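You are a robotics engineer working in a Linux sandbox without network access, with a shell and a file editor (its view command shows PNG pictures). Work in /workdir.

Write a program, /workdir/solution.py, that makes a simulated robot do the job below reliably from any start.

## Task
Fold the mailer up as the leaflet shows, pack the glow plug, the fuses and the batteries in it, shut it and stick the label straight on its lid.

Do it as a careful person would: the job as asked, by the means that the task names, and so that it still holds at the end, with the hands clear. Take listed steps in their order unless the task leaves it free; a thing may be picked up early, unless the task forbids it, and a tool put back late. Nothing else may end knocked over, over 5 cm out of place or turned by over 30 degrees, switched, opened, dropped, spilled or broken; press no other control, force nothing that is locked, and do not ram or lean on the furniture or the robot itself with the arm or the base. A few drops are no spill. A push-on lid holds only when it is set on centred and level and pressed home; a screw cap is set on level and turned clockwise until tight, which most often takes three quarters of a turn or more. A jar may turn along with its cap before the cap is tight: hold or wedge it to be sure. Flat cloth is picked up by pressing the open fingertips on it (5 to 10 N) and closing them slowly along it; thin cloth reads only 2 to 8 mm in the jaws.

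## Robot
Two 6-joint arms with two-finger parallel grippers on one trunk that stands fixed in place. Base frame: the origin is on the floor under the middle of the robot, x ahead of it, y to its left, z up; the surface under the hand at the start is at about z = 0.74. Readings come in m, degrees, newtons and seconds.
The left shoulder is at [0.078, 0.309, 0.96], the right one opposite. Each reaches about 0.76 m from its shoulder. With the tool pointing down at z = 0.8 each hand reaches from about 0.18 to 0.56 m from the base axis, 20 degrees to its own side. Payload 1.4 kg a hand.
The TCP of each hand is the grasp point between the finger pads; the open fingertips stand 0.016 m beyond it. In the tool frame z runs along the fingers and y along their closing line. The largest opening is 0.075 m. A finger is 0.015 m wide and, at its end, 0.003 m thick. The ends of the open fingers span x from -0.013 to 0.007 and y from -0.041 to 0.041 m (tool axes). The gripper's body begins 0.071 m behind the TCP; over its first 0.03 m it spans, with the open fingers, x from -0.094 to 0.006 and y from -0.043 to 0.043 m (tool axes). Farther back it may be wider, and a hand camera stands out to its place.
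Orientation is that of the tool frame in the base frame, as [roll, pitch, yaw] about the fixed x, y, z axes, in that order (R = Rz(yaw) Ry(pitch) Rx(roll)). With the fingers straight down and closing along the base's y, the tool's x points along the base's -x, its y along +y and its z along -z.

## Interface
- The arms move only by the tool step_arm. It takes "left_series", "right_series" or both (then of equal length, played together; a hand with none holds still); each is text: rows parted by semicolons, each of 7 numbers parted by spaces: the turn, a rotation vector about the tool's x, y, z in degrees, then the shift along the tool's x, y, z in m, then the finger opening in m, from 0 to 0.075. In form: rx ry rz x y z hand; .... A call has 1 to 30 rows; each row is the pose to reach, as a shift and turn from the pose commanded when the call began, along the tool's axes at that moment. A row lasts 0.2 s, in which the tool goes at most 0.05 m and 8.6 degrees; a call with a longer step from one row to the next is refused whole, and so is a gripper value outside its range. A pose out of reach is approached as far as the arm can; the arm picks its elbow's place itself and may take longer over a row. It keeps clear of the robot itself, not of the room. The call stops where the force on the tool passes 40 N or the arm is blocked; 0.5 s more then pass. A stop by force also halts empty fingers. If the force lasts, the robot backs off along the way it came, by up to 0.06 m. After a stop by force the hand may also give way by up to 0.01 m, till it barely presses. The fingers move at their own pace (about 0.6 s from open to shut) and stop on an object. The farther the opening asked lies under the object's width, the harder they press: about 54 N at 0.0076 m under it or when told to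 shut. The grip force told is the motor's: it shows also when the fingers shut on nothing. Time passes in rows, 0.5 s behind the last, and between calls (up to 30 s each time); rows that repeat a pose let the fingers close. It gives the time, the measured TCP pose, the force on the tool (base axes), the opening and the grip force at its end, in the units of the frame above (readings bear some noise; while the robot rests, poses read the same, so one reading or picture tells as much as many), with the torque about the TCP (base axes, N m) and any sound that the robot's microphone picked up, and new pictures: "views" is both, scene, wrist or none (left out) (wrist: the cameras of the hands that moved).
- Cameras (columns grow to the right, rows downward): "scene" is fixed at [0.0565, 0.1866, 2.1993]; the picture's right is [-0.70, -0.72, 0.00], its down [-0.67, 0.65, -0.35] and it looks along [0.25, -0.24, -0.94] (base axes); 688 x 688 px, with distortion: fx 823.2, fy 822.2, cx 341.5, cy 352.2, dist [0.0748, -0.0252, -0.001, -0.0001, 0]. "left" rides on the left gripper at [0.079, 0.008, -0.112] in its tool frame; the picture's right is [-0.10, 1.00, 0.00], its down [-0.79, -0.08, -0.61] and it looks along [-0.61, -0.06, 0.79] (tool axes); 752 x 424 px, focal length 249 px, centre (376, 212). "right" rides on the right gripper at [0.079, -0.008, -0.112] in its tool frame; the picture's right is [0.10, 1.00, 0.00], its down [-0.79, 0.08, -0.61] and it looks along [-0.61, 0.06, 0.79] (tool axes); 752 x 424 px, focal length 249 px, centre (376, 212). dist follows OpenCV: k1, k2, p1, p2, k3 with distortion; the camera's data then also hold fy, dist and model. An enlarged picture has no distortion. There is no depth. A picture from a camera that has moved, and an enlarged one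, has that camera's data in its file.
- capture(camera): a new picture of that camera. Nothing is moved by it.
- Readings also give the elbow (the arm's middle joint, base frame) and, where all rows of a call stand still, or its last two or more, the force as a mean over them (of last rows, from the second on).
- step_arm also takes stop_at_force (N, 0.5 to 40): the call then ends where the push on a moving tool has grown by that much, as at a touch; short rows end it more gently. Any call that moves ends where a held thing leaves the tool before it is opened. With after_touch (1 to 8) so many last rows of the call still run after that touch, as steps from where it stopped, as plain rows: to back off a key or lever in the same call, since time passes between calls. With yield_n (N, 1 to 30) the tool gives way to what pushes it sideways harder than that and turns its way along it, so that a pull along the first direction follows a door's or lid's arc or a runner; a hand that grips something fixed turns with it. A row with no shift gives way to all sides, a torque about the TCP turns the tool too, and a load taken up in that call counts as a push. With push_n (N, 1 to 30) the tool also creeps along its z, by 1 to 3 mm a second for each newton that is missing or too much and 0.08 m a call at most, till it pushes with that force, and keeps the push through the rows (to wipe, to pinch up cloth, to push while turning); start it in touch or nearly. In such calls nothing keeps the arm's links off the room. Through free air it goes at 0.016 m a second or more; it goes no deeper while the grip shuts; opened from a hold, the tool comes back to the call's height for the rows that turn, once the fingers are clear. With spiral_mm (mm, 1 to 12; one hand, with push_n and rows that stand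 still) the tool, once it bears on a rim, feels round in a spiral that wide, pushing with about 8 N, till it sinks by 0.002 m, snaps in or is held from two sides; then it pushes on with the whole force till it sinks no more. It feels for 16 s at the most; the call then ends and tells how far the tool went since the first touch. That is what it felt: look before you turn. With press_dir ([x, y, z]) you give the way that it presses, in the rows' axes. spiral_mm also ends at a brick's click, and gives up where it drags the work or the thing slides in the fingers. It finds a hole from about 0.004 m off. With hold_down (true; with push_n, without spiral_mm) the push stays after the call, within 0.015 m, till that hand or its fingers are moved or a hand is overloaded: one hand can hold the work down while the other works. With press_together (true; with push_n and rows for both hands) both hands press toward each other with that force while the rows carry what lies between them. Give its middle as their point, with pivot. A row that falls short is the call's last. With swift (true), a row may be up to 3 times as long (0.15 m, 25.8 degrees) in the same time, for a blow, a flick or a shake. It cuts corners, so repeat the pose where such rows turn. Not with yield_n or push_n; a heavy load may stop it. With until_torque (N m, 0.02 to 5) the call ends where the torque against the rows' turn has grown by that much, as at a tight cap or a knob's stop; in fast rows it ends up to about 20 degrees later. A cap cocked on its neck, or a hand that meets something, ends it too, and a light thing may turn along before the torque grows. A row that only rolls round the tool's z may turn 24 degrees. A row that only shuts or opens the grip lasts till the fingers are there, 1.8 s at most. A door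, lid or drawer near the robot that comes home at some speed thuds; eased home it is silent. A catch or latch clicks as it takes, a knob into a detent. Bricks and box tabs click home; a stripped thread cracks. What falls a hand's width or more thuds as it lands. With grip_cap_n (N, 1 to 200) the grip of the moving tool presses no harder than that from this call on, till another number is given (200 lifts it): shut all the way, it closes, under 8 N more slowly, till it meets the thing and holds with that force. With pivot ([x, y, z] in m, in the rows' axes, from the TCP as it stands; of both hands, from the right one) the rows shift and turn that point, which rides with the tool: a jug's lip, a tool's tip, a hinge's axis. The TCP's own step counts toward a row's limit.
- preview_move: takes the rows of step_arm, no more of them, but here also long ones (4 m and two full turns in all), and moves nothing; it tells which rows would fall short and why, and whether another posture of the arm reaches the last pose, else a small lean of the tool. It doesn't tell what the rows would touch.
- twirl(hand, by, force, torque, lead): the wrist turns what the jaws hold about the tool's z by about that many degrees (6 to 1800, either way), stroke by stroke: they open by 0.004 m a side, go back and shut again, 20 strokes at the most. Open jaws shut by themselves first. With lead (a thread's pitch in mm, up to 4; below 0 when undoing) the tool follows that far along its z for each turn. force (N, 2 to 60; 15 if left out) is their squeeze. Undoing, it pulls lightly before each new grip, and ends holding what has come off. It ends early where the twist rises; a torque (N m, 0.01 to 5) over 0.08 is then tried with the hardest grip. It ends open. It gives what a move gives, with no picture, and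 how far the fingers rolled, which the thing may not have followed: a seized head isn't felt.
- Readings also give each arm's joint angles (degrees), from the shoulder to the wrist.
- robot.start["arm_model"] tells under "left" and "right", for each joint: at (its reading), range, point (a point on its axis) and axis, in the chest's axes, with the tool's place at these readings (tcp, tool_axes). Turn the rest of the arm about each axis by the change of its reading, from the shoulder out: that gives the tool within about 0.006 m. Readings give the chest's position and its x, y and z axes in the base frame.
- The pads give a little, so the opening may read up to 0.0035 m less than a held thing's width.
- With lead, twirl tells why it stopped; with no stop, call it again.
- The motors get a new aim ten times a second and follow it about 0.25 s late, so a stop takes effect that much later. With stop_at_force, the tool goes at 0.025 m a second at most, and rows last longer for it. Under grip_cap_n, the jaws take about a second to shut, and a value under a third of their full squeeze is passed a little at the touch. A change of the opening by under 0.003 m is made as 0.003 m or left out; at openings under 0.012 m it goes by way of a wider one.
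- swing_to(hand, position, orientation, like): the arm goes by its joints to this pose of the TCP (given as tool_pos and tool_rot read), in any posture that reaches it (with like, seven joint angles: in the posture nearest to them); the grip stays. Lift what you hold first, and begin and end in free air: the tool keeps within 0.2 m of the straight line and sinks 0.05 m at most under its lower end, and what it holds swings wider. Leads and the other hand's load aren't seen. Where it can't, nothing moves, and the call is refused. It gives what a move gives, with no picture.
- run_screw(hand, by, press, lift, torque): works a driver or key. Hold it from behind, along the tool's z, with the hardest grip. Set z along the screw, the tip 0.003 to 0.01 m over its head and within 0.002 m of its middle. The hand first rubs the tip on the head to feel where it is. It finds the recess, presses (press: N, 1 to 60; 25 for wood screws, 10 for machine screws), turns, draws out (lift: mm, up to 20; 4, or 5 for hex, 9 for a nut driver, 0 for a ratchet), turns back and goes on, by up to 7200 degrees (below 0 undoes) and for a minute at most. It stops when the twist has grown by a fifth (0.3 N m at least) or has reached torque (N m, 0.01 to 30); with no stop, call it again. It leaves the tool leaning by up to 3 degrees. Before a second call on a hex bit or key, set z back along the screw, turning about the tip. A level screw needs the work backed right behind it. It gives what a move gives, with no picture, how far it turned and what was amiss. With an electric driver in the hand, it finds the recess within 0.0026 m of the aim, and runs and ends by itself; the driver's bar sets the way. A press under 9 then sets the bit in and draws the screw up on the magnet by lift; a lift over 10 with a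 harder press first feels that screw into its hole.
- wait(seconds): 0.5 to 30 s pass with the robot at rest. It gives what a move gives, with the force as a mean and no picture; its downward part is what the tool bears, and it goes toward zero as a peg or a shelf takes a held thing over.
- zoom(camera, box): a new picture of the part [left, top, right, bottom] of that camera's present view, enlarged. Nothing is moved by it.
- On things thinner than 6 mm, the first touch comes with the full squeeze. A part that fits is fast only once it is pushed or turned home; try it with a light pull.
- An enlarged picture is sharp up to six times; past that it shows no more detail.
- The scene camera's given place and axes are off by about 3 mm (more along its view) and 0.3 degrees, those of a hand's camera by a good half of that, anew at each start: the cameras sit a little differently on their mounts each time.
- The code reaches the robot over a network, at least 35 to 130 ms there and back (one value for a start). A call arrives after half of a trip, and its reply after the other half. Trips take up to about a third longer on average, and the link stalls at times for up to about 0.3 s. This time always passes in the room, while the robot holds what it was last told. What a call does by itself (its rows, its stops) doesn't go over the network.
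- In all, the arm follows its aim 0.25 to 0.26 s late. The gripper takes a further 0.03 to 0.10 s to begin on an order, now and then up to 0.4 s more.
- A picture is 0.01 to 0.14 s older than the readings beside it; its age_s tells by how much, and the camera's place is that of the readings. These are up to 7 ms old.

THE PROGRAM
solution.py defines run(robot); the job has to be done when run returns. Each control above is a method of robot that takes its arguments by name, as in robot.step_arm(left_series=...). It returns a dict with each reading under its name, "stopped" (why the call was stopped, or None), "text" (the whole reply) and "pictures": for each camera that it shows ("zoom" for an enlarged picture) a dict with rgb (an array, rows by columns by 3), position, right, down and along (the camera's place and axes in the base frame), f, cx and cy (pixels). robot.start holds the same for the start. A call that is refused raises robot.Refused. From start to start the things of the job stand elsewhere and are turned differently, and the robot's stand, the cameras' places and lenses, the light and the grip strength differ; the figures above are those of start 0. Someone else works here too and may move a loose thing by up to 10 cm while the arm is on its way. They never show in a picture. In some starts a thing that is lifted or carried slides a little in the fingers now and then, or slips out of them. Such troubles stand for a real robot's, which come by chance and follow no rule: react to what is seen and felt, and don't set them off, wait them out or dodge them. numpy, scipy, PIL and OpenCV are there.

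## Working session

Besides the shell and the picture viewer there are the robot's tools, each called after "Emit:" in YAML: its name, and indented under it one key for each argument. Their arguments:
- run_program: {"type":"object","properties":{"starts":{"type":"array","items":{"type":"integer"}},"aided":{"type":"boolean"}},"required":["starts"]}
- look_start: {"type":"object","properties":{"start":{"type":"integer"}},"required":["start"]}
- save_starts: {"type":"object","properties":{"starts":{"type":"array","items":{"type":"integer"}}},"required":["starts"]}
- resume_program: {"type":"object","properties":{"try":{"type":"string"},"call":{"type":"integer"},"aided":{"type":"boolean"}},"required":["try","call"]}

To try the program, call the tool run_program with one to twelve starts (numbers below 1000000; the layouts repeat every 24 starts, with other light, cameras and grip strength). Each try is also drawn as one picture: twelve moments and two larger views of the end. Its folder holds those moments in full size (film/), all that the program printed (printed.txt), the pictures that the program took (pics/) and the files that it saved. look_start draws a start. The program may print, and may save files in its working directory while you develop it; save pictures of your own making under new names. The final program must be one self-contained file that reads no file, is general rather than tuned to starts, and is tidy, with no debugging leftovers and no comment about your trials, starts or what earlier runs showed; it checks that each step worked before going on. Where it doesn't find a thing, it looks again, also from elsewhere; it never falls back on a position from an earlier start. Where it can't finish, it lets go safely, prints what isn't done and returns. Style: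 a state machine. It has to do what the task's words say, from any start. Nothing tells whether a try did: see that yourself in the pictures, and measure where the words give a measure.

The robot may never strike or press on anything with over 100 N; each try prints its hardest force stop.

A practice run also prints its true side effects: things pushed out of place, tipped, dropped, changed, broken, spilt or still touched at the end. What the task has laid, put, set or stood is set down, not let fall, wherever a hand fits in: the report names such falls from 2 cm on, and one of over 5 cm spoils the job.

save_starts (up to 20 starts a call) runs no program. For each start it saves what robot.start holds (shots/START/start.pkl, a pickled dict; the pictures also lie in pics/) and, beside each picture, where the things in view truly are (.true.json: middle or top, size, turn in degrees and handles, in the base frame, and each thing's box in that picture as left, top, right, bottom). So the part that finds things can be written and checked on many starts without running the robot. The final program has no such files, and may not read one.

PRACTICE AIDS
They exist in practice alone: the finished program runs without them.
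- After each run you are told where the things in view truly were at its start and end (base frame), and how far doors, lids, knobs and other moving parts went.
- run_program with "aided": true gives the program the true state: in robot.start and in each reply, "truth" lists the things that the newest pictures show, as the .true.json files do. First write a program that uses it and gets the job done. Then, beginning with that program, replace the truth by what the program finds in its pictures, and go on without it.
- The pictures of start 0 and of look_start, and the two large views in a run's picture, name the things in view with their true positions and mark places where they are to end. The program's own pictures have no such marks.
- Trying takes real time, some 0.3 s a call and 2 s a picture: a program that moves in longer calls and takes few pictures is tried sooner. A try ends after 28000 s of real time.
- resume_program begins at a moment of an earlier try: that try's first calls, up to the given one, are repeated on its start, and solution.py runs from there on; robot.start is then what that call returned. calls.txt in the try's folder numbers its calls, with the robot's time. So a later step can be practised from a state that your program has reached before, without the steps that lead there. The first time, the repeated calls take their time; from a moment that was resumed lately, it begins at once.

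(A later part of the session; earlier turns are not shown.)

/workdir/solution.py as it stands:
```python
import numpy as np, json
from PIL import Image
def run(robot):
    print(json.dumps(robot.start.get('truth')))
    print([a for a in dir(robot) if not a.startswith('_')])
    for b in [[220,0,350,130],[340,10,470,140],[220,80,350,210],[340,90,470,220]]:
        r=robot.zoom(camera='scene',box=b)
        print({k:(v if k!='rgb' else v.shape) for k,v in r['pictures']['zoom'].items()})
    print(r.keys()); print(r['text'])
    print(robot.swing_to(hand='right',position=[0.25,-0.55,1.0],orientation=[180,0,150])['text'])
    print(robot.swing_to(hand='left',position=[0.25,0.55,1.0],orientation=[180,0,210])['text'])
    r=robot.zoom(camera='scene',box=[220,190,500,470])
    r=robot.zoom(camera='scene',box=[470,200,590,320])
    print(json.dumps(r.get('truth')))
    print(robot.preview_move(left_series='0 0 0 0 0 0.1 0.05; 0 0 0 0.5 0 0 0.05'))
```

```bash
cd /workdir; ls -R runs/003_start5; cat runs/003_start5/calls.txt; cut -c1-400 runs/003_start5/printed.txt | head -70; python3 - <<'E'
from PIL import Image
import glob
f=sorted(glob.glob('/workdir/runs/003_start5/pics/*zoom*.png'))
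print(f,[Image.open(x).size for x in f])
im=Image.new('RGB',(688*2,688*2))
for i in range(4): im.paste(Image.open(f[i]).resize((688,688)),((i%2)*688,(i//2)*688))
im.save('/workdir/dev/a.png')
im=Image.new('RGB',(688*2,688))
for i in range(2): im.paste(Image.open(f[4+i]).resize((688,688)),((i%2)*688,(i//2)*688))
im.save('/workdir/dev/b.png')
E
```

```text
runs/003_start5:
calls.txt
film
film.png
pics
printed.txt
solution.py

runs/003_start5/film:
00_0s.png
01_0s.png
02_0s.png
03_0s.png
04_0s.png
05_0s.png
06_4s.png
07_4s.png
08_4s.png
09_4s.png
10_4s.png
11_4s.png

runs/003_start5/pics:
000_left.json
000_left.png
000_right.json
000_right.png
000_scene.json
000_scene.png
001_zoom.json
001_zoom.png
002_zoom.json
002_zoom.png
003_zoom.json
003_zoom.png
004_zoom.json
004_zoom.png
007_zoom.json
007_zoom.png
008_zoom.json
008_zoom.png
1 0.2 s zoom
2 0.3 s zoom
3 0.4 s zoom
4 0.5 s zoom
5 2.3 s swing_to
6 3.8 s swing_to
7 3.8 s zoom
8 3.9 s zoom
9 4.0 s preview_move
[{"name": "mailer", "centre": [0.384, -0.03, 0.741], "size": [0.186, 0.113, 0.003], "yaw": -87.0, "tilt": 0, "foot_top_z": [0.74, 0.743]}, {"name": "glow plug", "centre": [0.316, 0.297, 0.749], "size": [0.1, 0.022, 0.019], "yaw": -17.0, "tilt": 0, "foot_top_z": [0.74, 0.759]}, {"name": "mailer inside", "top": [0.388, -0.03, 0.743], "size": [0.142, 0.086], "yaw": -87.0}, {"name": "fuses", "centre":
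['Refused', 'start']
{'position': array([0.084 , 0.0413, 1.833 ]), 'right': array([-0.1308, -0.9914,  0.    ]), 'down': array([-0.9488,  0.1252, -0.2899]), 'along': array([ 0.2874, -0.0379, -0.9571]), 'f': 3305.8, 'cx': 642.7, 'cy': 1844.8, 'age_s': 0.129, 'rgb': (688, 688, 3)}
{'position': array([0.084 , 0.0413, 1.833 ]), 'right': array([-0.1308, -0.9914,  0.    ]), 'down': array([-0.9488,  0.1252, -0.2899]), 'along': array([ 0.2874, -0.0379, -0.9571]), 'f': 3305.8, 'cx': 8.0, 'cy': 1804.1, 'age_s': 0.118, 'rgb': (688, 688, 3)}
{'position': array([0.084 , 0.0413, 1.833 ]), 'right': array([-0.1308, -0.9914,  0.    ]), 'down': array([-0.9488,  0.1252, -0.2899]), 'along': array([ 0.2874, -0.0379, -0.9571]), 'f': 3289.5, 'cx': 642.8, 'cy': 1436.0, 'age_s': 0.128, 'rgb': (688, 688, 3)}
{'position': array([0.084 , 0.0413, 1.833 ]), 'right': array([-0.1308, -0.9914,  0.    ]), 'down': array([-0.9488,  0.1252, -0.2899]), 'along': array([ 0.2874, -0.0379, -0.9571]), 'f': 3289.5, 'cx': 7.9, 'cy': 1383.9, 'age_s': 0.138, 'rgb': (688, 688, 3)}
dict_keys(['stopped', 'text', '5.33 times; it has an f, cx and cy of its own', 'truth', 'pictures'])
5.33 times; it has an f, cx and cy of its own
t: 2.3
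left_tool_pos: [0.3564, 0.2369, 0.9551]
left_tool_rot: [179.6, 0.5, 179.9]
left_contact_force: [0.0, 0.4, -0.6]
left_moment: [0.02, 0.04, 0.03]
left_gripper_width: 0.075
left_grip_force: 0.1
left_joint angles: [10.7, 16.0, 0.0, 91.9, 71.7, 90.5, 10.6]
left_elbow: [0.1509, 0.283, 1.2141]
right_tool_pos: [0.2508, -0.5493, 0.9893]
right_tool_rot: [-179.8, -1.4, 148.3]
right_contact_force: [0.2, -0.9, -1.7]
right_moment: [-0.04, -0.01, -0.07]
right_gripper_width: 0.075
right_grip_force: 0.0
right_joint angles: [-49.7, 19.7, 0.0, 79.4, 82.1, 90.6, -18.0]
right_elbow: [0.1299, -0.383, 1.2079]
chest position: [-0.0, -0.0001, 0.96]
chest axes: [[1.0, -0.0002, 0.0], [0.0002, 1.0, 0.0], [0.0, 0.0, 1.0]]
t: 3.8
left_tool_pos: [0.2511, 0.5499, 1.0]
left_tool_rot: [179.1, 1.1, -148.4]
left_contact_force: [-3.2, -3.4, -1.7]
left_moment: [0.01, -0.02, 0.06]
left_gripper_width: 0.075
left_grip_force: 0.0
left_joint angles: [-49.8, 17.6, 0.0, 79.5, 81.6, 90.5, -18.2]
left_elbow: [0.1239, 0.376, 1.2119]
right_tool_pos: [0.2488, -0.5493, 0.9898]
right_tool_rot: [179.9, -1.6, 149.7]
right_contact_force: [-0.7, -0.1, -2.1]
right_moment: [-0.04, -0.01, -0.04]
right_gripper_width: 0.075
right_grip_force: 0.0
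right_joint angles: [-49.9, 19.7, 0.0, 79.4, 82.4, 90.5, -19.6]
right_elbow: [0.1301, -0.383, 1.2091]
chest position: [-0.0, -0.0001, 0.96]
chest axes: [[1.0, 0.0002, 0.0], [-0.0002, 1.0, 0.0], [0.0, 0.0, 1.0]]
[{"name": "mailer", "centre": [0.384, -0.03, 0.741], "size": [0.186, 0.113, 0.003], "yaw": -87.0, "tilt": 0, "foot_top_z": [0.74, 0.743]}, {"name": "glow plug", "centre": [0.316, 0.297, 0.749], "size": [0.1, 0.022, 0.019], "yaw": -17.0, "tilt": 0, "foot_top_z": [0.74, 0.759]}, {"name": "mailer inside", "top": [0.388, -0.03, 0.743], "size": [0.142, 0.086], "yaw": -87.0}, {"name": "fuses", "centre":
{'stopped': None, 'text': 'left hand would fall short: row 2 (row 2: joint 1, 6 at its end (1 is at the shoulder); short by 0.104 m and 0.0 degrees; no clear posture reaches the last pose from here)', 'left hand would fall short': 'row 2 (row 2: joint 1, 6 at its end (1 is at the shoulder); short by 0.104 m and 0.0 degrees; no clear posture reaches the last pose from here)', 'truth': [{'name': 'ma
['/workdir/runs/003_start5/pics/001_zoom.png', '/workdir/runs/003_start5/pics/002_zoom.png', '/workdir/runs/003_start5/pics/003_zoom.png', '/workdir/runs/003_start5/pics/004_zoom.png', '/workdir/runs/003_start5/pics/007_zoom.png', '/workdir/runs/003_start5/pics/008_zoom.png'] [(688, 688), (688, 688), (688, 688), (688, 688), (688, 688), (688, 688)]
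```

View /workdir/dev/a.png

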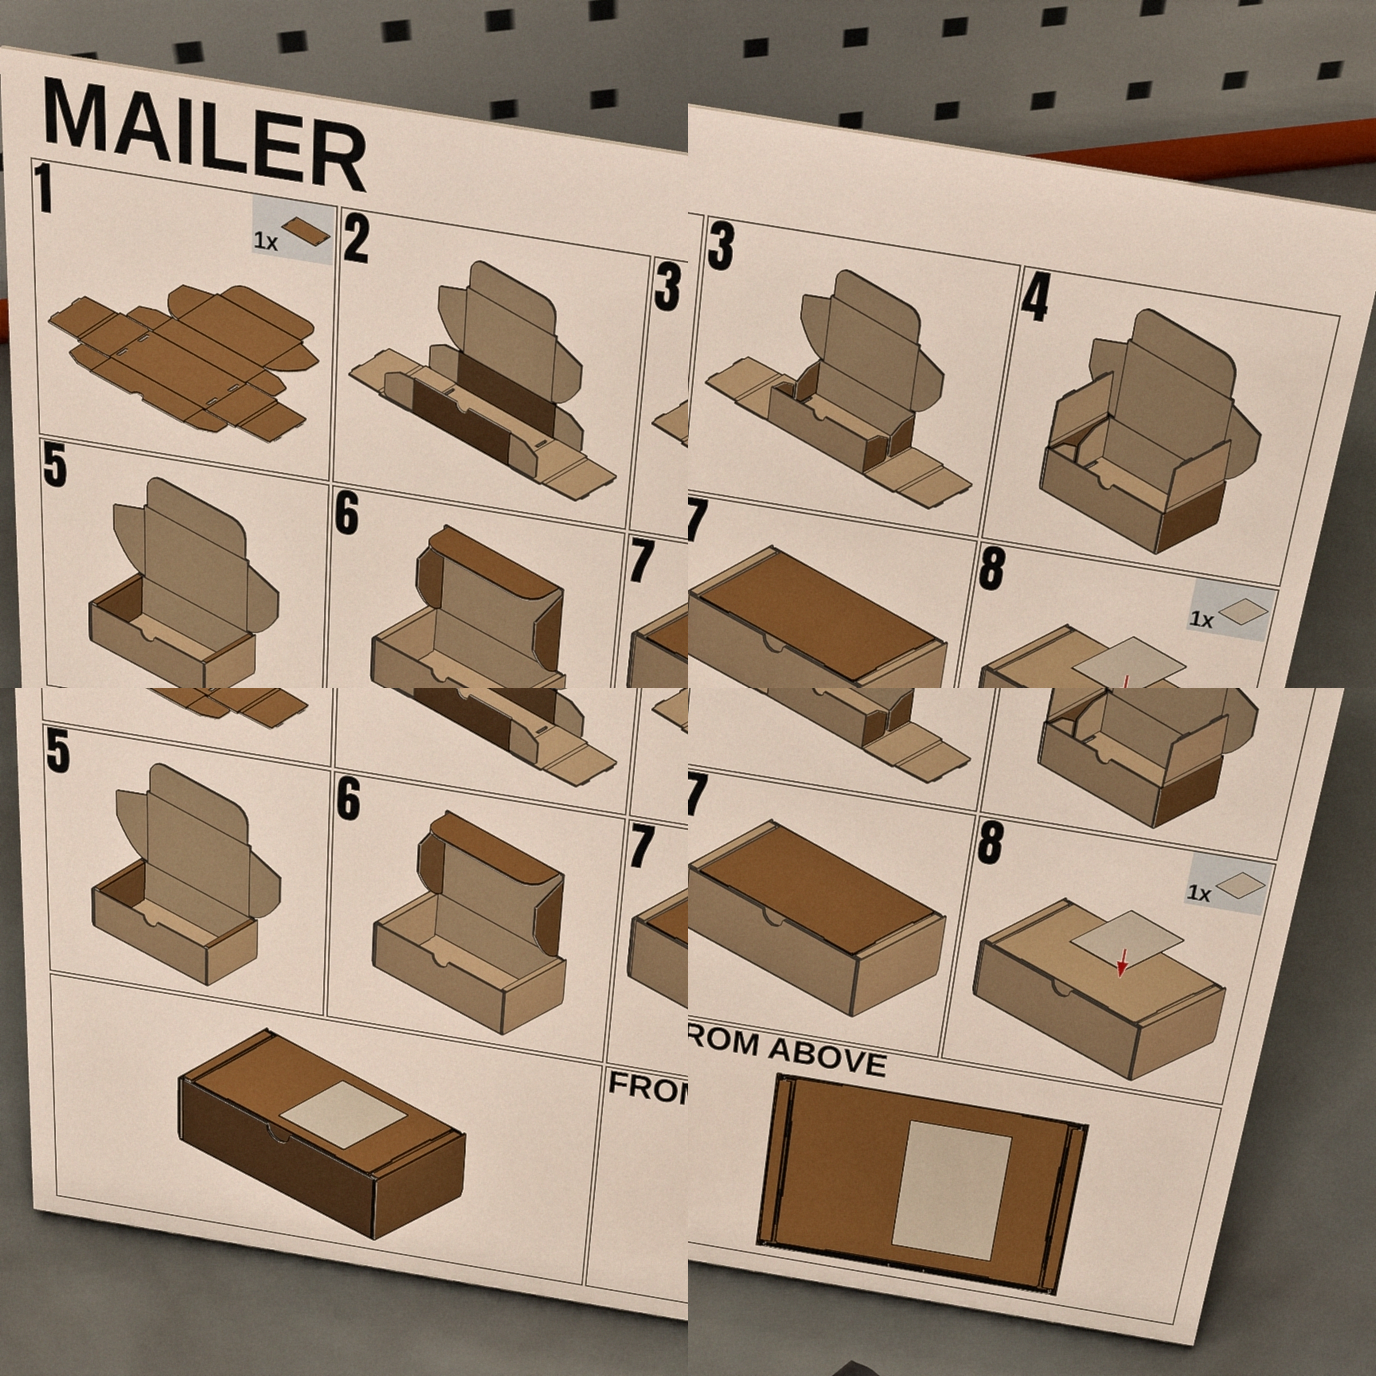

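View /workdir/dev/b.png

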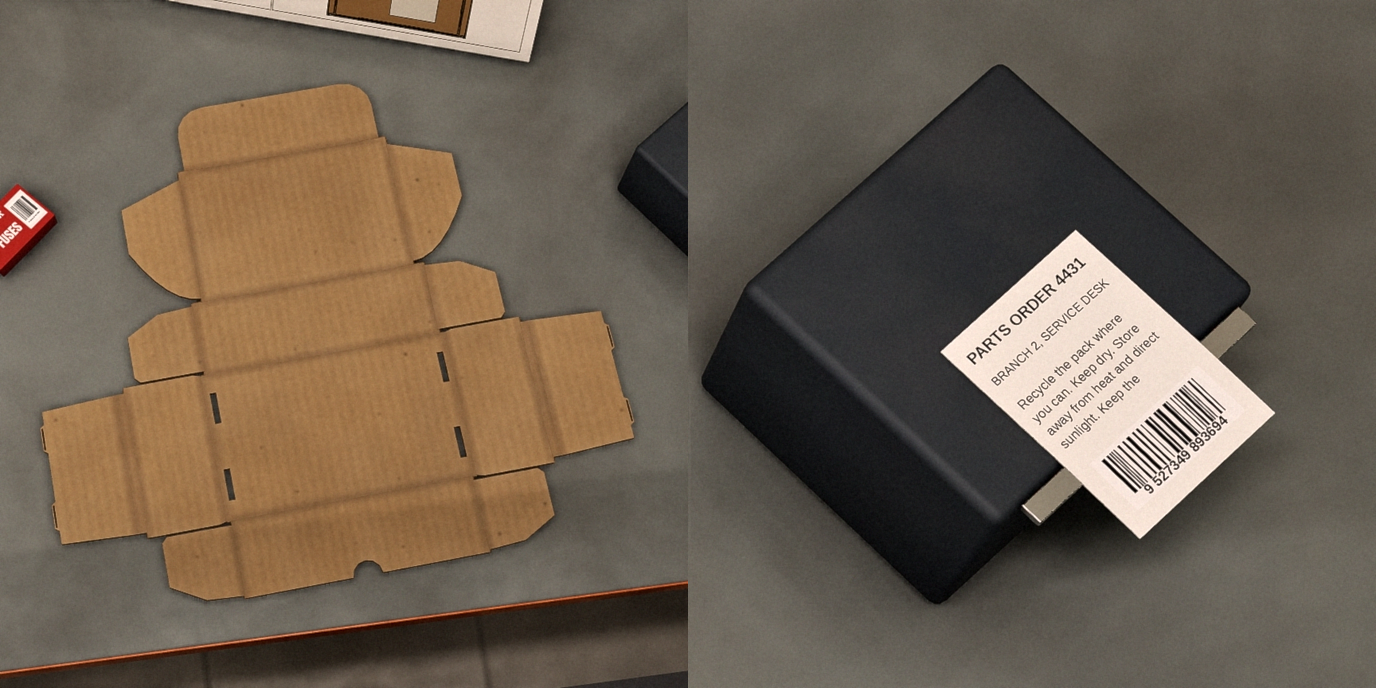

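```bash
cd /workdir; python3 - <<'E'
import json,pickle,numpy as np,collections
D=collections.defaultdict(lambda: collections.defaultdict(list))
for s in range(24):
    T={}
    for c in ['scene','left','right']:
        for t in json.load(open(f'/workdir/shots/{s}/pics/000_{c}.true.json'))['things']: T[t['name']]=t
    m=T['mailer'];a=np.radians(m['yaw']);R=np.array([[np.cos(a),np.sin(a),0],[-np.sin(a),np.cos(a),0],[0,0,1]]);c=np.array(m['centre'])
    for n,t in T.items():
        if n.startswith('mailer '):
            for k in ['centre','pivot','top']:
                if k in t: D[n][k].append(R@(np.array(t[k])-c)*1000)
            if 'handles' in t: D[n]['h'].append(R@(np.array(t['handles'][0])-c)*1000)
            if 'axis' in t: D[n]['axis'].append(R@np.array(t['axis']))
            if 'shut_open' in t: D[n]['so'].append(t['shut_open'])
    if 'label feeder' in T:
        l=T['label'];a=np.radians(l['yaw']);R=np.array([[np.cos(a),np.sin(a),0],[-np.sin(a),np.cos(a),0],[0,0,1]])
        D['feeder']['c'].append(R@(np.array(T['label feeder']['centre'])-l['centre'])*1000)
for n in sorted(D):
    print(n,{k:(np.round(np.mean(v,0),1).tolist(),len(v)) for k,v in D[n].items()})
E
cat > dev/rect.py <<'E'
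import json,numpy as np,cv2,sys
def proj(c,P):
    d=P-np.array(c['position']);z=d@np.array(c['along'])
    return np.stack([c['cx']+c['f']*(d@np.array(c['right']))/z,c['cy']+c['f']*(d@np.array(c['down']))/z],-1)
c=json.load(open('runs/003_start5/pics/007_zoom.json'));im=cv2.imread('runs/003_start5/pics/007_zoom.png')
a=np.radians(-86.8);S=3
u,v=np.meshgrid(np.arange(-240*S,240*S)/S/1000,-np.arange(-300*S,140*S)/S/1000)
P=np.stack([0.384+u*np.cos(a)-v*np.sin(a),-0.03+u*np.sin(a)+v*np.cos(a),0*u+0.743],-1)
q=proj(c,P).astype(np.float32)
o=cv2.remap(im,q[...,0],q[...,1],cv2.INTER_CUBIC)
for x in range(-240,240,20):
    for y in range(-140,300,20):
        cv2.circle(o,((x+240)*S,(300-y)*S),2 if x%100 or y%100 else 4,(255,255,0),-1)
cv2.imwrite('dev/a.png',o)
E
python3 dev/rect.py
```

```text
feeder {'c': ([-0.1, 41.1, -38.0], 5)}
mailer back wall {'centre': ([-0.2, 85.8, 0.0], 21), 'pivot': ([-0.2, 56.7, 0.0], 21), 'axis': ([1.0, 0.0, 0.0], 21), 'so': ([90.0, 0.0], 21)}
mailer front wall {'centre': ([-0.1, -85.2, 0.0], 18), 'pivot': ([-0.1, -56.5, 0.0], 18), 'axis': ([-1.0, -0.0, 0.0], 18), 'so': ([90.0, 0.0], 18)}
mailer inside {'top': ([-0.1, 4.1, 2.0], 24)}
mailer left back ear {'centre': ([-114.9, 84.3, 0.0], 10), 'pivot': ([-90.0, 86.3, 0.0], 10), 'h': ([-134.6, 80.4, 0.0], 10), 'axis': ([-0.0, 1.0, 0.0], 10), 'so': ([90.0, 0.0], 10)}
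mailer left front ear {'centre': ([-114.8, -84.2, 0.0], 17), 'pivot': ([-89.8, -86.3, 0.0], 17), 'h': ([-134.3, -80.3, 0.0], 17), 'axis': ([-0.0, 1.0, 0.0], 17), 'so': ([90.0, 0.0], 17)}
mailer left inner wall {'centre': ([-186.7, -0.1, 0.0], 12), 'pivot': ([-158.1, 0.0, 0.0], 12), 'h': ([-207.4, 0.0, 0.0], 12), 'axis': ([-0.0, 1.0, 0.0], 12), 'so': ([90.0, 0.0], 12)}
mailer left lid wing {'centre': ([-103.6, 170.5, 0.0], 10), 'pivot': ([-82.2, 168.0, 0.0], 10), 'h': ([-123.2, 182.1, 0.0], 10), 'axis': ([-0.0, 1.0, 0.0], 10), 'so': ([90.0, 0.0], 10)}
mailer left outer wall {'centre': ([-122.6, 0.1, 0.0], 17), 'pivot': ([-93.5, -0.2, 0.0], 17), 'axis': ([-0.0, 1.0, 0.0], 17), 'so': ([90.0, 0.0], 17)}
mailer left wall top {'centre': ([-154.9, -0.2, 0.0], 16), 'pivot': ([-151.3, -0.0, 0.0], 16), 'axis': ([-0.0, 1.0, 0.0], 16), 'so': ([90.0, 0.0], 16)}
mailer lid {'centre': ([-0.1, 169.8, 0.0], 12), 'pivot': ([-0.0, 114.8, 0.0], 12), 'axis': ([1.0, 0.0, 0.0], 12), 'so': ([90.0, 0.0], 12)}
mailer right back ear {'centre': ([114.8, 84.1, 0.0], 16), 'pivot': ([89.8, 86.2, 0.0], 16), 'h': ([134.3, 80.2, 0.0], 16), 'axis': ([0.0, -1.0, 0.0], 16), 'so': ([90.0, 0.0], 16)}
mailer right front ear {'centre': ([114.6, -84.3, 0.0], 17), 'pivot': ([89.8, -86.3, 0.0], 17), 'h': ([134.3, -80.3, 0.0], 17), 'axis': ([0.0, -1.0, 0.0], 17), 'so': ([90.0, 0.0], 17)}
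mailer right inner wall {'centre': ([186.6, -0.1, 0.0], 17), 'pivot': ([158.0, 0.1, 0.0], 17), 'h': ([207.3, -0.1, 0.0], 17), 'axis': ([0.0, -1.0, 0.0], 17), 'so': ([90.0, 0.0], 17)}
mailer right lid wing {'centre': ([103.0, 170.7, 0.0], 10), 'pivot': ([81.9, 168.0, 0.0], 10), 'h': ([122.8, 182.2, 0.0], 10), 'axis': ([0.0, -1.0, 0.0], 10), 'so': ([90.0, 0.0], 10)}
mailer right outer wall {'centre': ([122.4, 0.0, 0.0], 17), 'pivot': ([93.2, 0.0, 0.0], 17), 'axis': ([0.0, -1.0, 0.0], 17), 'so': ([90.0, 0.0], 17)}
mailer right wall top {'centre': ([154.6, -0.1, 0.0], 16), 'pivot': ([151.1, -0.0, 0.0], 16), 'axis': ([-0.0, -1.0, 0.0], 16), 'so': ([90.0, 0.0], 16)}
mailer tuck flap {'centre': ([-0.2, 249.9, 0.0], 9), 'pivot': ([-0.3, 224.3, 0.0], 9), 'h': ([-0.3, 267.4, 0.0], 9), 'axis': ([1.0, 0.0, 0.0], 9), 'so': ([90.0, 0.0], 9)}
```

View /workdir/dev/a.png

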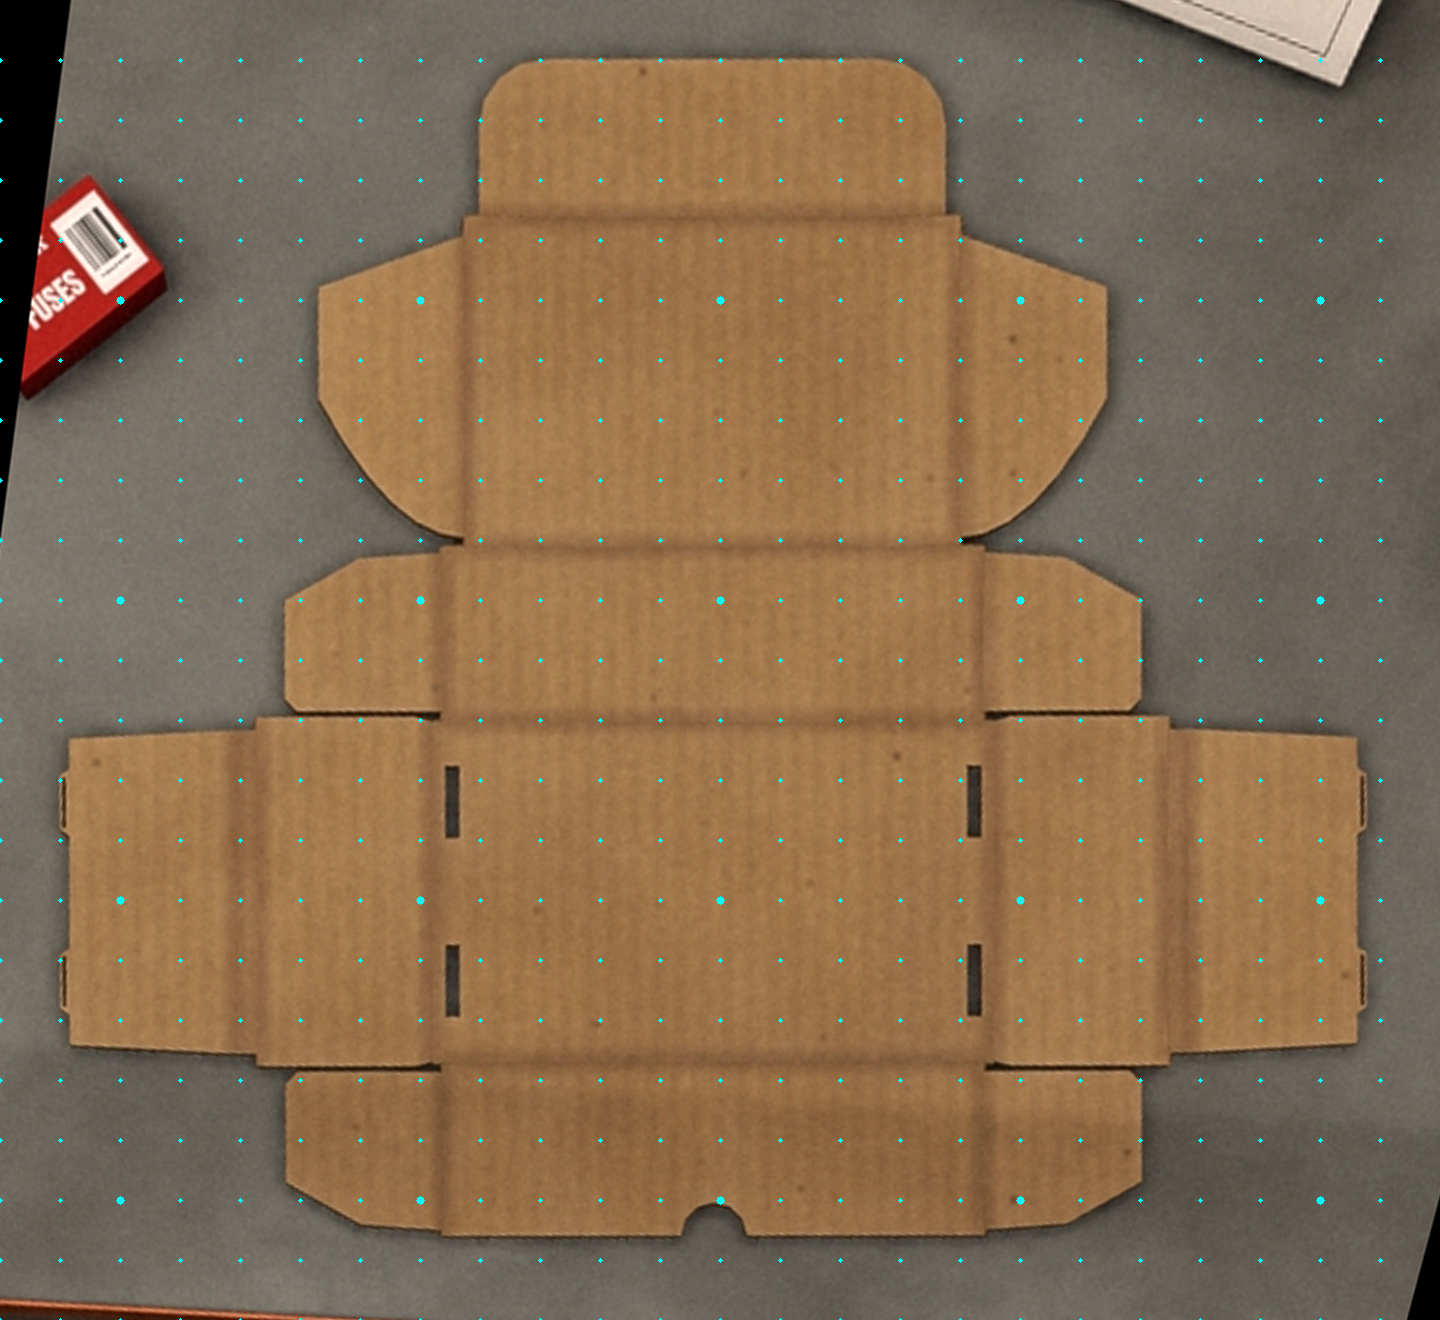

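```bash
cd /workdir
cat > dev/lib.py <<'E'
import numpy as np, cv2, time
from scipy.spatial.transform import Rotation as Rot

def rotv(v): return Rot.from_rotvec(v).as_matrix()
def logr(R): return Rot.from_matrix(R).as_rotvec()
def rpy(a): return Rot.from_euler('xyz', a, degrees=True).as_matrix()
def torpy(R): return Rot.from_matrix(R).as_euler('xyz', degrees=True)
def unit(v):
    v=np.asarray(v,float); return v/np.linalg.norm(v)
def pose(p,R):
    T=np.eye(4);T[:3,:3]=R;T[:3,3]=p;return T
def frame(z,x):
    z=unit(z);x=unit(np.asarray(x,float)-z*np.dot(x,z));return np.stack([x,np.cross(z,x),z],1)
def inv(T):
    return pose(-T[:3,:3].T@T[:3,3],T[:3,:3].T)

class Kin:
    IDX=[0,1,3,4,5,6]
    def __init__(s,m,chest):
        s.at=np.radians(np.array(m['at'])[s.IDX]);s.rng=np.radians(np.array(m['range'])[s.IDX])
        s.pt=np.array(m['point'])[s.IDX]+chest;s.ax=np.array(m['axis'])[s.IDX];s.ax/=np.linalg.norm(s.ax,axis=1)[:,None]
        u,_,v=np.linalg.svd(np.array(m['tool_axes']).T);s.T0=pose(np.array(m['tcp'])+chest,u@v)
        s.K=[np.array([[0,-a[2],a[1]],[a[2],0,-a[0]],[-a[1],a[0],0]]) for a in s.ax];s.K2=[k@k for k in s.K]
    def fk(s,q,full=False):
        R=np.eye(3);t=np.zeros(3);P=[];A=[]
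        for i in range(6):
            P.append(R@s.pt[i]+t);A.append(R@s.ax[i]);d=q[i]-s.at[i]
            r=np.eye(3)+np.sin(d)*s.K[i]+(1-np.cos(d))*s.K2[i]
            t=t+R@(s.pt[i]-r@s.pt[i]);R=R@r
        T=pose(R@s.T0[:3,3]+t,R@s.T0[:3,:3])
        if not full: return T
        P=np.array(P);A=np.array(A)
        return T,np.vstack([np.cross(A,T[:3,3]-P).T,A.T]),P
    def ik(s,T,q=None,n=60):
        q=s.at.copy() if q is None else q.copy()
        W=np.array([1,1,1,.2,.2,.2])
        for _ in range(n):
            F,J,_=s.fk(q,True);e=np.r_[T[:3,3]-F[:3,3],logr(T[:3,:3]@F[:3,:3].T)]*W
            if np.abs(e).max()<1e-5:break
            J=J*W[:,None];dq=J.T@np.linalg.solve(J@J.T+1e-4*np.eye(6),e)
            q=np.clip(q+dq*min(1,.4/np.abs(dq).max()),s.rng[:,0],s.rng[:,1])
        return q,np.linalg.norm(e)

class Bot:
    def __init__(s,robot):
        s.r=robot;s.last=robot.start;s.truth={}
        s.cmd={h:s.meas(h) for h in('left','right')};s.grip={h:s.last[h+'_gripper_width'] for h in s.cmd}
    def take(s,r):
        if 'left_tool_pos' in r or 'right_tool_pos' in r: s.last={**s.last,**r}
        for t in r.get('truth') or []: s.truth[t['name']]=t
        return r
    def meas(s,h): return pose(s.last[h+'_tool_pos'],rpy(s.last[h+'_tool_rot']))
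    def swing(s,h,T,**k):
        r=s.take(s.r.swing_to(hand=h,position=[float(x) for x in T[:3,3]],orientation=[float(x) for x in torpy(T[:3,:3])],**k));s.cmd[h]=T.copy();return r
    def rows(s,paths,grips={},**k):
        a={}
        for h,P in paths.items():
            I=inv(s.cmd[h]);g=grips.get(h,s.grip[h]);g=np.broadcast_to(g,len(P))
            a[h+'_series']='; '.join(' '.join('%.5f'%x for x in np.r_[np.degrees(logr((I@T)[:3,:3])),(I@T)[:3,3],w]) for T,w in zip(P,g))
        r=s.take(s.r.step_arm(**a,**k))
        for h,P in paths.items():
            s.cmd[h]=s.meas(h) if r['stopped'] else P[-1].copy();s.grip[h]=float(np.broadcast_to(grips.get(h,s.grip[h]),len(P))[-1])
        if r['stopped']: print('STOPPED',r['stopped'])
        return r
    def line(s,A,B,step=.03,ang=7):
        w=logr(A[:3,:3].T@B[:3,:3]);n=int(max(1,np.ceil(np.linalg.norm(B[:3,3]-A[:3,3])/step),np.ceil(np.degrees(np.linalg.norm(w))/ang)))
        return [pose(A[:3,3]+(B[:3,3]-A[:3,3])*i/n,A[:3,:3]@rotv(w*i/n)) for i in range(1,n+1)]
    def go(s,h,*W,step=.03,ang=7,grip=None,hold=0,**k):
        P=[];A=s.cmd[h]
        for B in W: P+=s.line(A,B,step,ang);A=B
        P+=[A]*hold
        for i in range(0,len(P),30):
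            kk=dict(k)
            if i+30<len(P): kk.pop('views',None)
            r=s.rows({h:P[i:i+30]},{} if grip is None else {h:grip},**kk)
            if r['stopped']:break
        return r
    def show(s,h,tag=''):
        M=s.meas(h);C=s.cmd[h]
        print(tag,h,'t',s.last['t'],'pos',np.round(M[:3,3]*1000,1),'m-c',np.round((M[:3,3]-C[:3,3])*1000,1),np.round(np.degrees(logr(M[:3,:3]@C[:3,:3].T)),1),'F',s.last[h+'_contact_force'],'w',s.last[h+'_gripper_width'])
E
cat > dev/b.sh <<'E'
#!/bin/bash
cd /workdir; cat dev/lib.py "$@" > solution.py
E
chmod +x dev/b.sh
cat > dev/e1.py <<'E'
def run(robot):
    b=Bot(robot);c=robot.start['pictures']['scene']
    def box(p,r):
        d=p-c['position'];z=d@c['along'];u=c['cx']+c['f']*(d@c['right'])/z;v=c['cy']+c['f']*(d@c['down'])/z;r=r*c['f']/z
        return [int(u-r),int(v-r),int(u+r),int(v+r)]
    b.swing('left',pose([.25,.55,1.0],rpy([180,0,210])))
    p=np.array([.55,-.05,1.1]);n=unit(c['position']-p);z=unit(np.array([1,.5,0])-n*(np.array([1,.5,0])@n))
    for x,g in[(n,.075),(np.cross(z,n),.075),(-np.cross(z,n),0),(-n,0),(n,0)]:
        try: b.swing('right',pose(p,frame(z,x)))
        except robot.Refused as e: print(e);continue
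        b.go('right',b.cmd['right'],grip=g,hold=3);b.show('right')
        T=b.meas('right');print(T.tolist())
        robot.zoom(camera='scene',box=box(p-z*.07,.13))
E
dev/b.sh dev/e1.py
```

```text
(no output)
```

Emit:
run_program:
  starts: [5]

```text
start 5: the program ran to its end; ended at 2 s after 6 calls; force stops 0; side effects: none; picture: runs/004_start5/film.png
truly, at the start (base frame, m): mailer middle [0.384, -0.03, 0.741], turned -87.0 degrees; glow plug middle [0.316, 0.297, 0.749], turned -17.0 degrees; mailer inside top [0.388, -0.03, 0.743], turned -87.0 degrees; fuses middle [0.569, 0.198, 0.748], turned -48.0 degrees; batteries middle [0.426, 0.321, 0.748], turned -30.0 degrees; label middle [0.497, -0.377, 0.815], turned -55.0 degrees; mailer front wall middle [0.298, -0.035, 0.741], turned to 0.0 degrees (shut 90.0, open 0.0); mailer right front ear middle [0.306, -0.149, 0.741], turned to -0.0 degrees (shut 90.0, open 0.0); mailer left inner wall middle [0.373, 0.156, 0.741], turned to 0.0 degrees (shut 90.0, open 0.0); mailer right outer wall middle [0.391, -0.152, 0.741], turned to -0.0 degrees (shut 90.0, open 0.0); mailer left wall top middle [0.375, 0.125, 0.741], turned to 0.0 degrees (shut 90.0, open 0.0); mailer right wall top middle [0.392, -0.185, 0.741], turned to 0.0 degrees (shut 90.0, open 0.0); mailer left outer wall middle [0.377, 0.092, 0.741], turned to -0.0 degrees (shut 90.0, open 0.0); mailer right inner wall middle [0.394, -0.216, 0.741], turned to 0.0 degrees (shut 90.0, open 0.0); mailer back wall middle [0.469, -0.025, 0.741], turned to -0.0 degrees (shut 90.0, open 0.0); mailer right back ear middle [0.474, -0.14, 0.741], turned to 0.0 degrees (shut 90.0, open 0.0)
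truly, at the end (base frame, m): mailer middle [0.384, -0.03, 0.741], turned -87.0 degrees; glow plug middle [0.316, 0.297, 0.749], turned -17.0 degrees; mailer inside top [0.388, -0.03, 0.743], turned -87.0 degrees; fuses middle [0.569, 0.198, 0.748], turned -48.0 degrees; batteries middle [0.426, 0.321, 0.748], turned -30.0 degrees; label middle [0.497, -0.377, 0.815], turned -55.0 degrees; mailer front wall middle [0.298, -0.035, 0.741], turned to 0.0 degrees (shut 90.0, open 0.0); mailer right front ear middle [0.306, -0.149, 0.741], turned to -0.0 degrees (shut 90.0, open 0.0); mailer right outer wall middle [0.391, -0.152, 0.741], turned to -0.0 degrees (shut 90.0, open 0.0); mailer right wall top middle [0.392, -0.185, 0.741], turned to 0.0 degrees (shut 90.0, open 0.0); mailer right inner wall middle [0.394, -0.216, 0.741], turned to 0.0 degrees (shut 90.0, open 0.0); mailer back wall middle [0.469, -0.025, 0.741], turned to -0.0 degrees (shut 90.0, open 0.0); mailer right back ear middle [0.474, -0.14, 0.741], turned to 0.0 degrees (shut 90.0, open 0.0); mailer left front ear middle [0.293, 0.08, 0.741], turned to -0.0 degrees (shut 90.0, open 0.0); mailer left outer wall middle [0.377, 0.092, 0.741], turned to -0.0 degrees (shut 90.0, open 0.0); mailer left wall top middle [0.375, 0.125, 0.741], turned to 0.0 degrees (shut 90.0, open 0.0)
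truly, parts that move: mailer front wall turns from 90 (shut) to 0 (open) degrees: 0 at the start, 0 to 0 on the way, 0 at the end; mailer right front ear turns from 90 (shut) to 0 (open) degrees: -0 at the start, -0 to -0 on the way, -0 at the end; mailer left inner wall turns from 90 (shut) to 0 (open) degrees: 0 at the start, 0 to 0 on the way, 0 at the end; mailer right outer wall turns from 90 (shut) to 0 (open) degrees: -0 at the start, -0 to -0 on the way, -0 at the end; mailer left wall top turns from 90 (shut) to 0 (open) degrees: 0 at the start, 0 to 0 on the way, 0 at the end; mailer right wall top turns from 90 (shut) to 0 (open) degrees: 0 at the start, 0 to 0 on the way, 0 at the end; mailer left outer wall turns from 90 (shut) to 0 (open) degrees: -0 at the start, -0 to -0 on the way, -0 at the end; mailer right inner wall turns from 90 (shut) to 0 (open) degrees: 0 at the start, 0 to 0 on the way, 0 at the end
it found no way there; nothing moved
it found no way there; nothing moved
it found no way there; nothing moved
it found no way there; nothing moved
it found no way there; nothing moved
```

```bash
cd /workdir; cat > dev/k.py <<'E'
import sys,pickle;sys.path.insert(0,'/workdir/dev')
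from lib import *
np.set_printoptions(precision=3,suppress=True,linewidth=200)
S=pickle.load(open('/workdir/shots/5/start.pkl','rb'))
K={h:Kin(S['arm_model'][h],np.array(S['chest position'])) for h in('left','right')}
def reach(h,T):
    best=None
    for dq in [np.zeros(6),[0,0,0,0,0,1.5],[0,0,0,0,0,-1.5],[0,.5,-.5,-1.2,0,0]]:
        q,e=K[h].ik(T,np.clip(K[h].at+dq,K[h].rng[:,0],K[h].rng[:,1]))
        if best is None or e<best[1]:best=(q,e)
        if e<1e-3:break
    return np.round(np.degrees(best[0])),round(best[1],4)
E
cat > /tmp/t.py <<'E'
exec(open('/workdir/dev/k.py').read())
for h in K:
  q=np.radians([0,0,90,0,90,0]);T,J,P=K[h].fk(q,True);print(T,P,J[3:].T,sep='\n')
c=S['pictures']['scene']
for p in [[.55,-.05,1.1],[.6,-.05,1.0],[.65,-.05,1.05],[.7,-.05,1.1]]:
  p=np.array(p);n=unit(c['position']-p);z=unit(np.array([1,.5,0])-n*(np.array([1,.5,0])@n))
  for x in[n,np.cross(z,n),-np.cross(z,n),-n]: print(p,reach('right',pose(p,frame(z,x))))
E
python3 /tmp/t.py
```

```text
[[-0.    -0.     1.     0.565]
 [-0.     1.     0.     0.3  ]
 [-1.    -0.    -0.     1.24 ]
 [ 0.     0.     0.     1.   ]]
[[0.06  0.3   0.919]
 [0.08  0.3   0.96 ]
 [0.08  0.3   1.224]
 [0.325 0.3   1.284]
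 [0.399 0.3   1.323]
 [0.434 0.3   1.284]]
[[ 0.  0. -1.]
 [ 0.  1.  0.]
 [ 0.  1. -0.]
 [ 0.  1.  0.]
 [ 0. -0.  1.]
 [-1. -0.  0.]]
[[-0.    -0.     1.     0.565]
 [ 0.     1.     0.    -0.3  ]
 [-1.     0.    -0.     1.24 ]
 [ 0.     0.     0.     1.   ]]
[[ 0.06  -0.3    0.919]
 [ 0.08  -0.3    0.96 ]
 [ 0.08  -0.3    1.224]
 [ 0.325 -0.3    1.284]
 [ 0.399 -0.3    1.323]
 [ 0.434 -0.3    1.284]]
[[ 0.  0.  1.]
 [-0.  1.  0.]
 [-0.  1. -0.]
 [-0.  1. -0.]
 [-0.  0. -1.]
 [ 1.  0. -0.]]
[ 0.55 -0.05  1.1 ] (array([ 20.,  43., 112., -88.,  75., 118.]), np.float64(0.1608))
[ 0.55 -0.05  1.1 ] (array([  29.,   34.,  119.,  -87.,   83., -111.]), np.float64(0.0))
[ 0.55 -0.05  1.1 ] (array([ 18.,  30., 116., -81.,  73.,  74.]), np.float64(0.0))
[ 0.55 -0.05  1.1 ] (array([ 25.,  23., 122., -78.,  80., -19.]), np.float64(0.0))
[ 0.6  -0.05  1.  ] (array([ 18.,  67.,  92., -88.,  71., 118.]), np.float64(0.1701))
[ 0.6  -0.05  1.  ] (array([  26.,   57.,  105.,  -88.,   81., -109.]), np.float64(0.0445))
[ 0.6  -0.05  1.  ] (array([ 16.,  53., 103., -88.,  72.,  76.]), np.float64(0.0169))
[ 0.6  -0.05  1.  ] (array([ 23.,  46., 112., -88.,  78., -17.]), np.float64(0.0202))
[ 0.65 -0.05  1.05] (array([ 16.,  69.,  73., -80.,  70., 118.]), np.float64(0.1661))
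[ 0.65 -0.05  1.05] (array([  23.,   58.,   89.,  -84.,   76., -109.]), np.float64(0.0))
[ 0.65 -0.05  1.05] (array([ 14.,  56.,  84., -79.,  68.,  76.]), np.float64(0.0))
[ 0.65 -0.05  1.05] (array([ 20.,  48.,  95., -81.,  73., -17.]), np.float64(0.0))
[ 0.7  -0.05  1.1 ] (array([ 14.,  80.,  38., -60.,  66., 118.]), np.float64(0.1654))
[ 0.7  -0.05  1.1 ] (array([  20.,   64.,   66.,  -70.,   71., -109.]), np.float64(0.0))
[ 0.7  -0.05  1.1 ] (array([ 12.,  64.,  57., -63.,  64.,  75.]), np.float64(0.0))
[ 0.7  -0.05  1.1 ] (array([ 17.,  53.,  74., -68.,  69., -18.]), np.float64(0.0))
```

```bash
cd /workdir; sed -i 's/\[.55,-.05,1.1\]/[.65,-.05,1.07]/; s/for x,g in.*/for x,g in[(np.cross(z,n),.075),(-n,.075),(-n,0),(-np.cross(z,n),0)]:/; s/\.07,\.13/.06,.11/' dev/e1.py; dev/b.sh dev/e1.py
```

```text
(no output)
```

Emit:
run_program:
  starts: [5]

```text
start 5: the program ran to its end; ended at 2 s after 5 calls; force stops 0; side effects: none; picture: runs/005_start5/film.png
truly, at the start (base frame, m): mailer middle [0.384, -0.03, 0.741], turned -87.0 degrees; glow plug middle [0.316, 0.297, 0.749], turned -17.0 degrees; mailer inside top [0.388, -0.03, 0.743], turned -87.0 degrees; fuses middle [0.569, 0.198, 0.748], turned -48.0 degrees; batteries middle [0.426, 0.321, 0.748], turned -30.0 degrees; label middle [0.497, -0.377, 0.815], turned -55.0 degrees; mailer front wall middle [0.298, -0.035, 0.741], turned to 0.0 degrees (shut 90.0, open 0.0); mailer right front ear middle [0.306, -0.149, 0.741], turned to -0.0 degrees (shut 90.0, open 0.0); mailer left inner wall middle [0.373, 0.156, 0.741], turned to 0.0 degrees (shut 90.0, open 0.0); mailer right outer wall middle [0.391, -0.152, 0.741], turned to -0.0 degrees (shut 90.0, open 0.0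); mailer left wall top middle [0.375, 0.125, 0.741], turned to 0.0 degrees (shut 90.0, open 0.0); mailer right wall top middle [0.392, -0.185, 0.741], turned to 0.0 degrees (shut 90.0, open 0.0); mailer left outer wall middle [0.377, 0.092, 0.741], turned to -0.0 degrees (shut 90.0, open 0.0); mailer right inner wall middle [0.394, -0.216, 0.741], turned to 0.0 degrees (shut 90.0, open 0.0); mailer back wall middle [0.469, -0.025, 0.741], turned to -0.0 degrees (shut 90.0, open 0.0); mailer right back ear middle [0.474, -0.14, 0.741], turned to 0.0 degrees (shut 90.0, open 0.0)
truly, at the end (base frame, m): mailer middle [0.384, -0.03, 0.741], turned -87.0 degrees; glow plug middle [0.316, 0.297, 0.749], turned -17.0 degrees; mailer inside top [0.388, -0.03, 0.743], turned -87.0 degrees; fuses middle [0.569, 0.198, 0.748], turned -48.0 degrees; batteries middle [0.426, 0.321, 0.748], turned -30.0 degrees; label middle [0.497, -0.377, 0.815], turned -55.0 degrees; mailer front wall middle [0.298, -0.035, 0.741], turned to 0.0 degrees (shut 90.0, open 0.0); mailer right front ear middle [0.306, -0.149, 0.741], turned to -0.0 degrees (shut 90.0, open 0.0); mailer right outer wall middle [0.391, -0.152, 0.741], turned to -0.0 degrees (shut 90.0, open 0.0); mailer right wall top middle [0.392, -0.185, 0.741], turned to 0.0 degrees (shut 90.0, open 0.0); mailer right inner wall middle [0.394, -0.216, 0.741], turned to 0.0 degrees (shut 90.0, open 0.0); mailer back wall middle [0.469, -0.025, 0.741], turned to -0.0 degrees (shut 90.0, open 0.0); mailer right back ear middle [0.474, -0.14, 0.741], turned to 0.0 degrees (shut 90.0, open 0.0); mailer left front ear middle [0.293, 0.08, 0.741], turned to -0.0 degrees (shut 90.0, open 0.0); mailer left outer wall middle [0.377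, 0.092, 0.741], turned to -0.0 degrees (shut 90.0, open 0.0); mailer left wall top middle [0.375, 0.125, 0.741], turned to 0.0 degrees (shut 90.0, open 0.0)
truly, parts that move: mailer front wall turns from 90 (shut) to 0 (open) degrees: 0 at the start, 0 to 0 on the way, 0 at the end; mailer right front ear turns from 90 (shut) to 0 (open) degrees: -0 at the start, -0 to -0 on the way, -0 at the end; mailer left inner wall turns from 90 (shut) to 0 (open) degrees: 0 at the start, 0 to 0 on the way, 0 at the end; mailer right outer wall turns from 90 (shut) to 0 (open) degrees: -0 at the start, -0 to -0 on the way, -0 at the end; mailer left wall top turns from 90 (shut) to 0 (open) degrees: 0 at the start, 0 to 0 on the way, 0 at the end; mailer right wall top turns from 90 (shut) to 0 (open) degrees: 0 at the start, 0 to 0 on the way, 0 at the end; mailer left outer wall turns from 90 (shut) to 0 (open) degrees: -0 at the start, -0 to -0 on the way, -0 at the end; mailer right inner wall turns from 90 (shut) to 0 (open) degrees: 0 at the start, 0 to 0 on the way, 0 at the end
it found no way there; nothing moved
it found no way there; nothing moved
it found no way there; nothing moved
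it found no way there; nothing moved
```

```bash
cd /workdir; cat > dev/sheet.py <<'E'
import sys,glob,os
from PIL import Image,ImageDraw
# usage: sheet.py run pattern cols width [indices...]
run=sys.argv[1]
if run=='last': run=sorted(glob.glob('/workdir/runs/*'),key=lambda p:int(os.path.basename(p).split('_')[0]))[-1]
else: run=glob.glob('/workdir/runs/%s_*'%run.zfill(3))[0]
f=sorted(glob.glob(run+'/'+sys.argv[2]));f=[x for x in f if x.endswith(('png','jpg')) and not os.path.basename(x).startswith('000')]
if len(sys.argv)>5: f=eval('f[%s]'%sys.argv[5]) if ':' in sys.argv[5] else [f[int(i)] for i in sys.argv[5:]]
cols=int(sys.argv[3]);w=int(sys.argv[4]);ims=[Image.open(x).convert('RGB') for x in f]
ims=[i.resize((w,int(i.size[1]*w/i.size[0])),Image.LANCZOS) for i in ims]
rows=[ims[i:i+cols] for i in range(0,len(ims),cols)];H=[max(i.size[1] for i in r) for r in rows]
o=Image.new('RGB',(cols*w,sum(H)));k=0
for j,r in enumerate(rows):
    for i,im in enumerate(r):
        ImageDraw.Draw(im).text((3,3),os.path.basename(f[k])[:-4],fill='yellow');k+=1;o.paste(im,(i*w,sum(H[:j])))
o.save('/workdir/dev/a.png');print(run,len(f))
E
python3 dev/sheet.py last 'pics/*zoom*' 2 688
```

```text
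Traceback (most recent call last):
AttributeError: '_idat' object has no attribute 'fileno'

During handling of the above exception, another exception occurred:

Traceback (most recent call last):
  File "/workdir/dev/sheet.py", line 16, in <module>
    o.save('/workdir/dev/a.png');print(run,len(f))
    ~~~~~~^^^^^^^^^^^^^^^^^^^^^^
ValueError: cannot write empty image
```

View /workdir/dev/a.png

```bash
cd /workdir; cat > dev/e1.py <<'E'
def run(robot):
    b=Bot(robot);c=robot.start['pictures']['scene']
    def box(p,r):
        d=p-c['position'];z=d@c['along'];u=c['cx']+c['f']*(d@c['right'])/z;v=c['cy']+c['f']*(d@c['down'])/z;r=r*c['f']/z
        return [int(u-r),int(v-r),int(u+r),int(v+r)]
    b.swing('left',pose([.25,.55,1.0],rpy([180,0,210])))
    p=np.array([.65,-.05,1.07]);n=unit(c['position']-p);z=unit(np.array([1,.5,0])-n*(np.array([1,.5,0])@n))
    for x,g in[(-n,.075),(np.cross(z,n),.075),(-n,0),(-np.cross(z,n),0)]:
        b.go('right',pose(p,frame(z,x)),grip=g,hold=3);b.show('right')
        T=b.meas('right');print(T.tolist())
        robot.zoom(camera='scene',box=box(p-z*.06,.11))
E
dev/b.sh dev/e1.py
```

```text
(no output)
```

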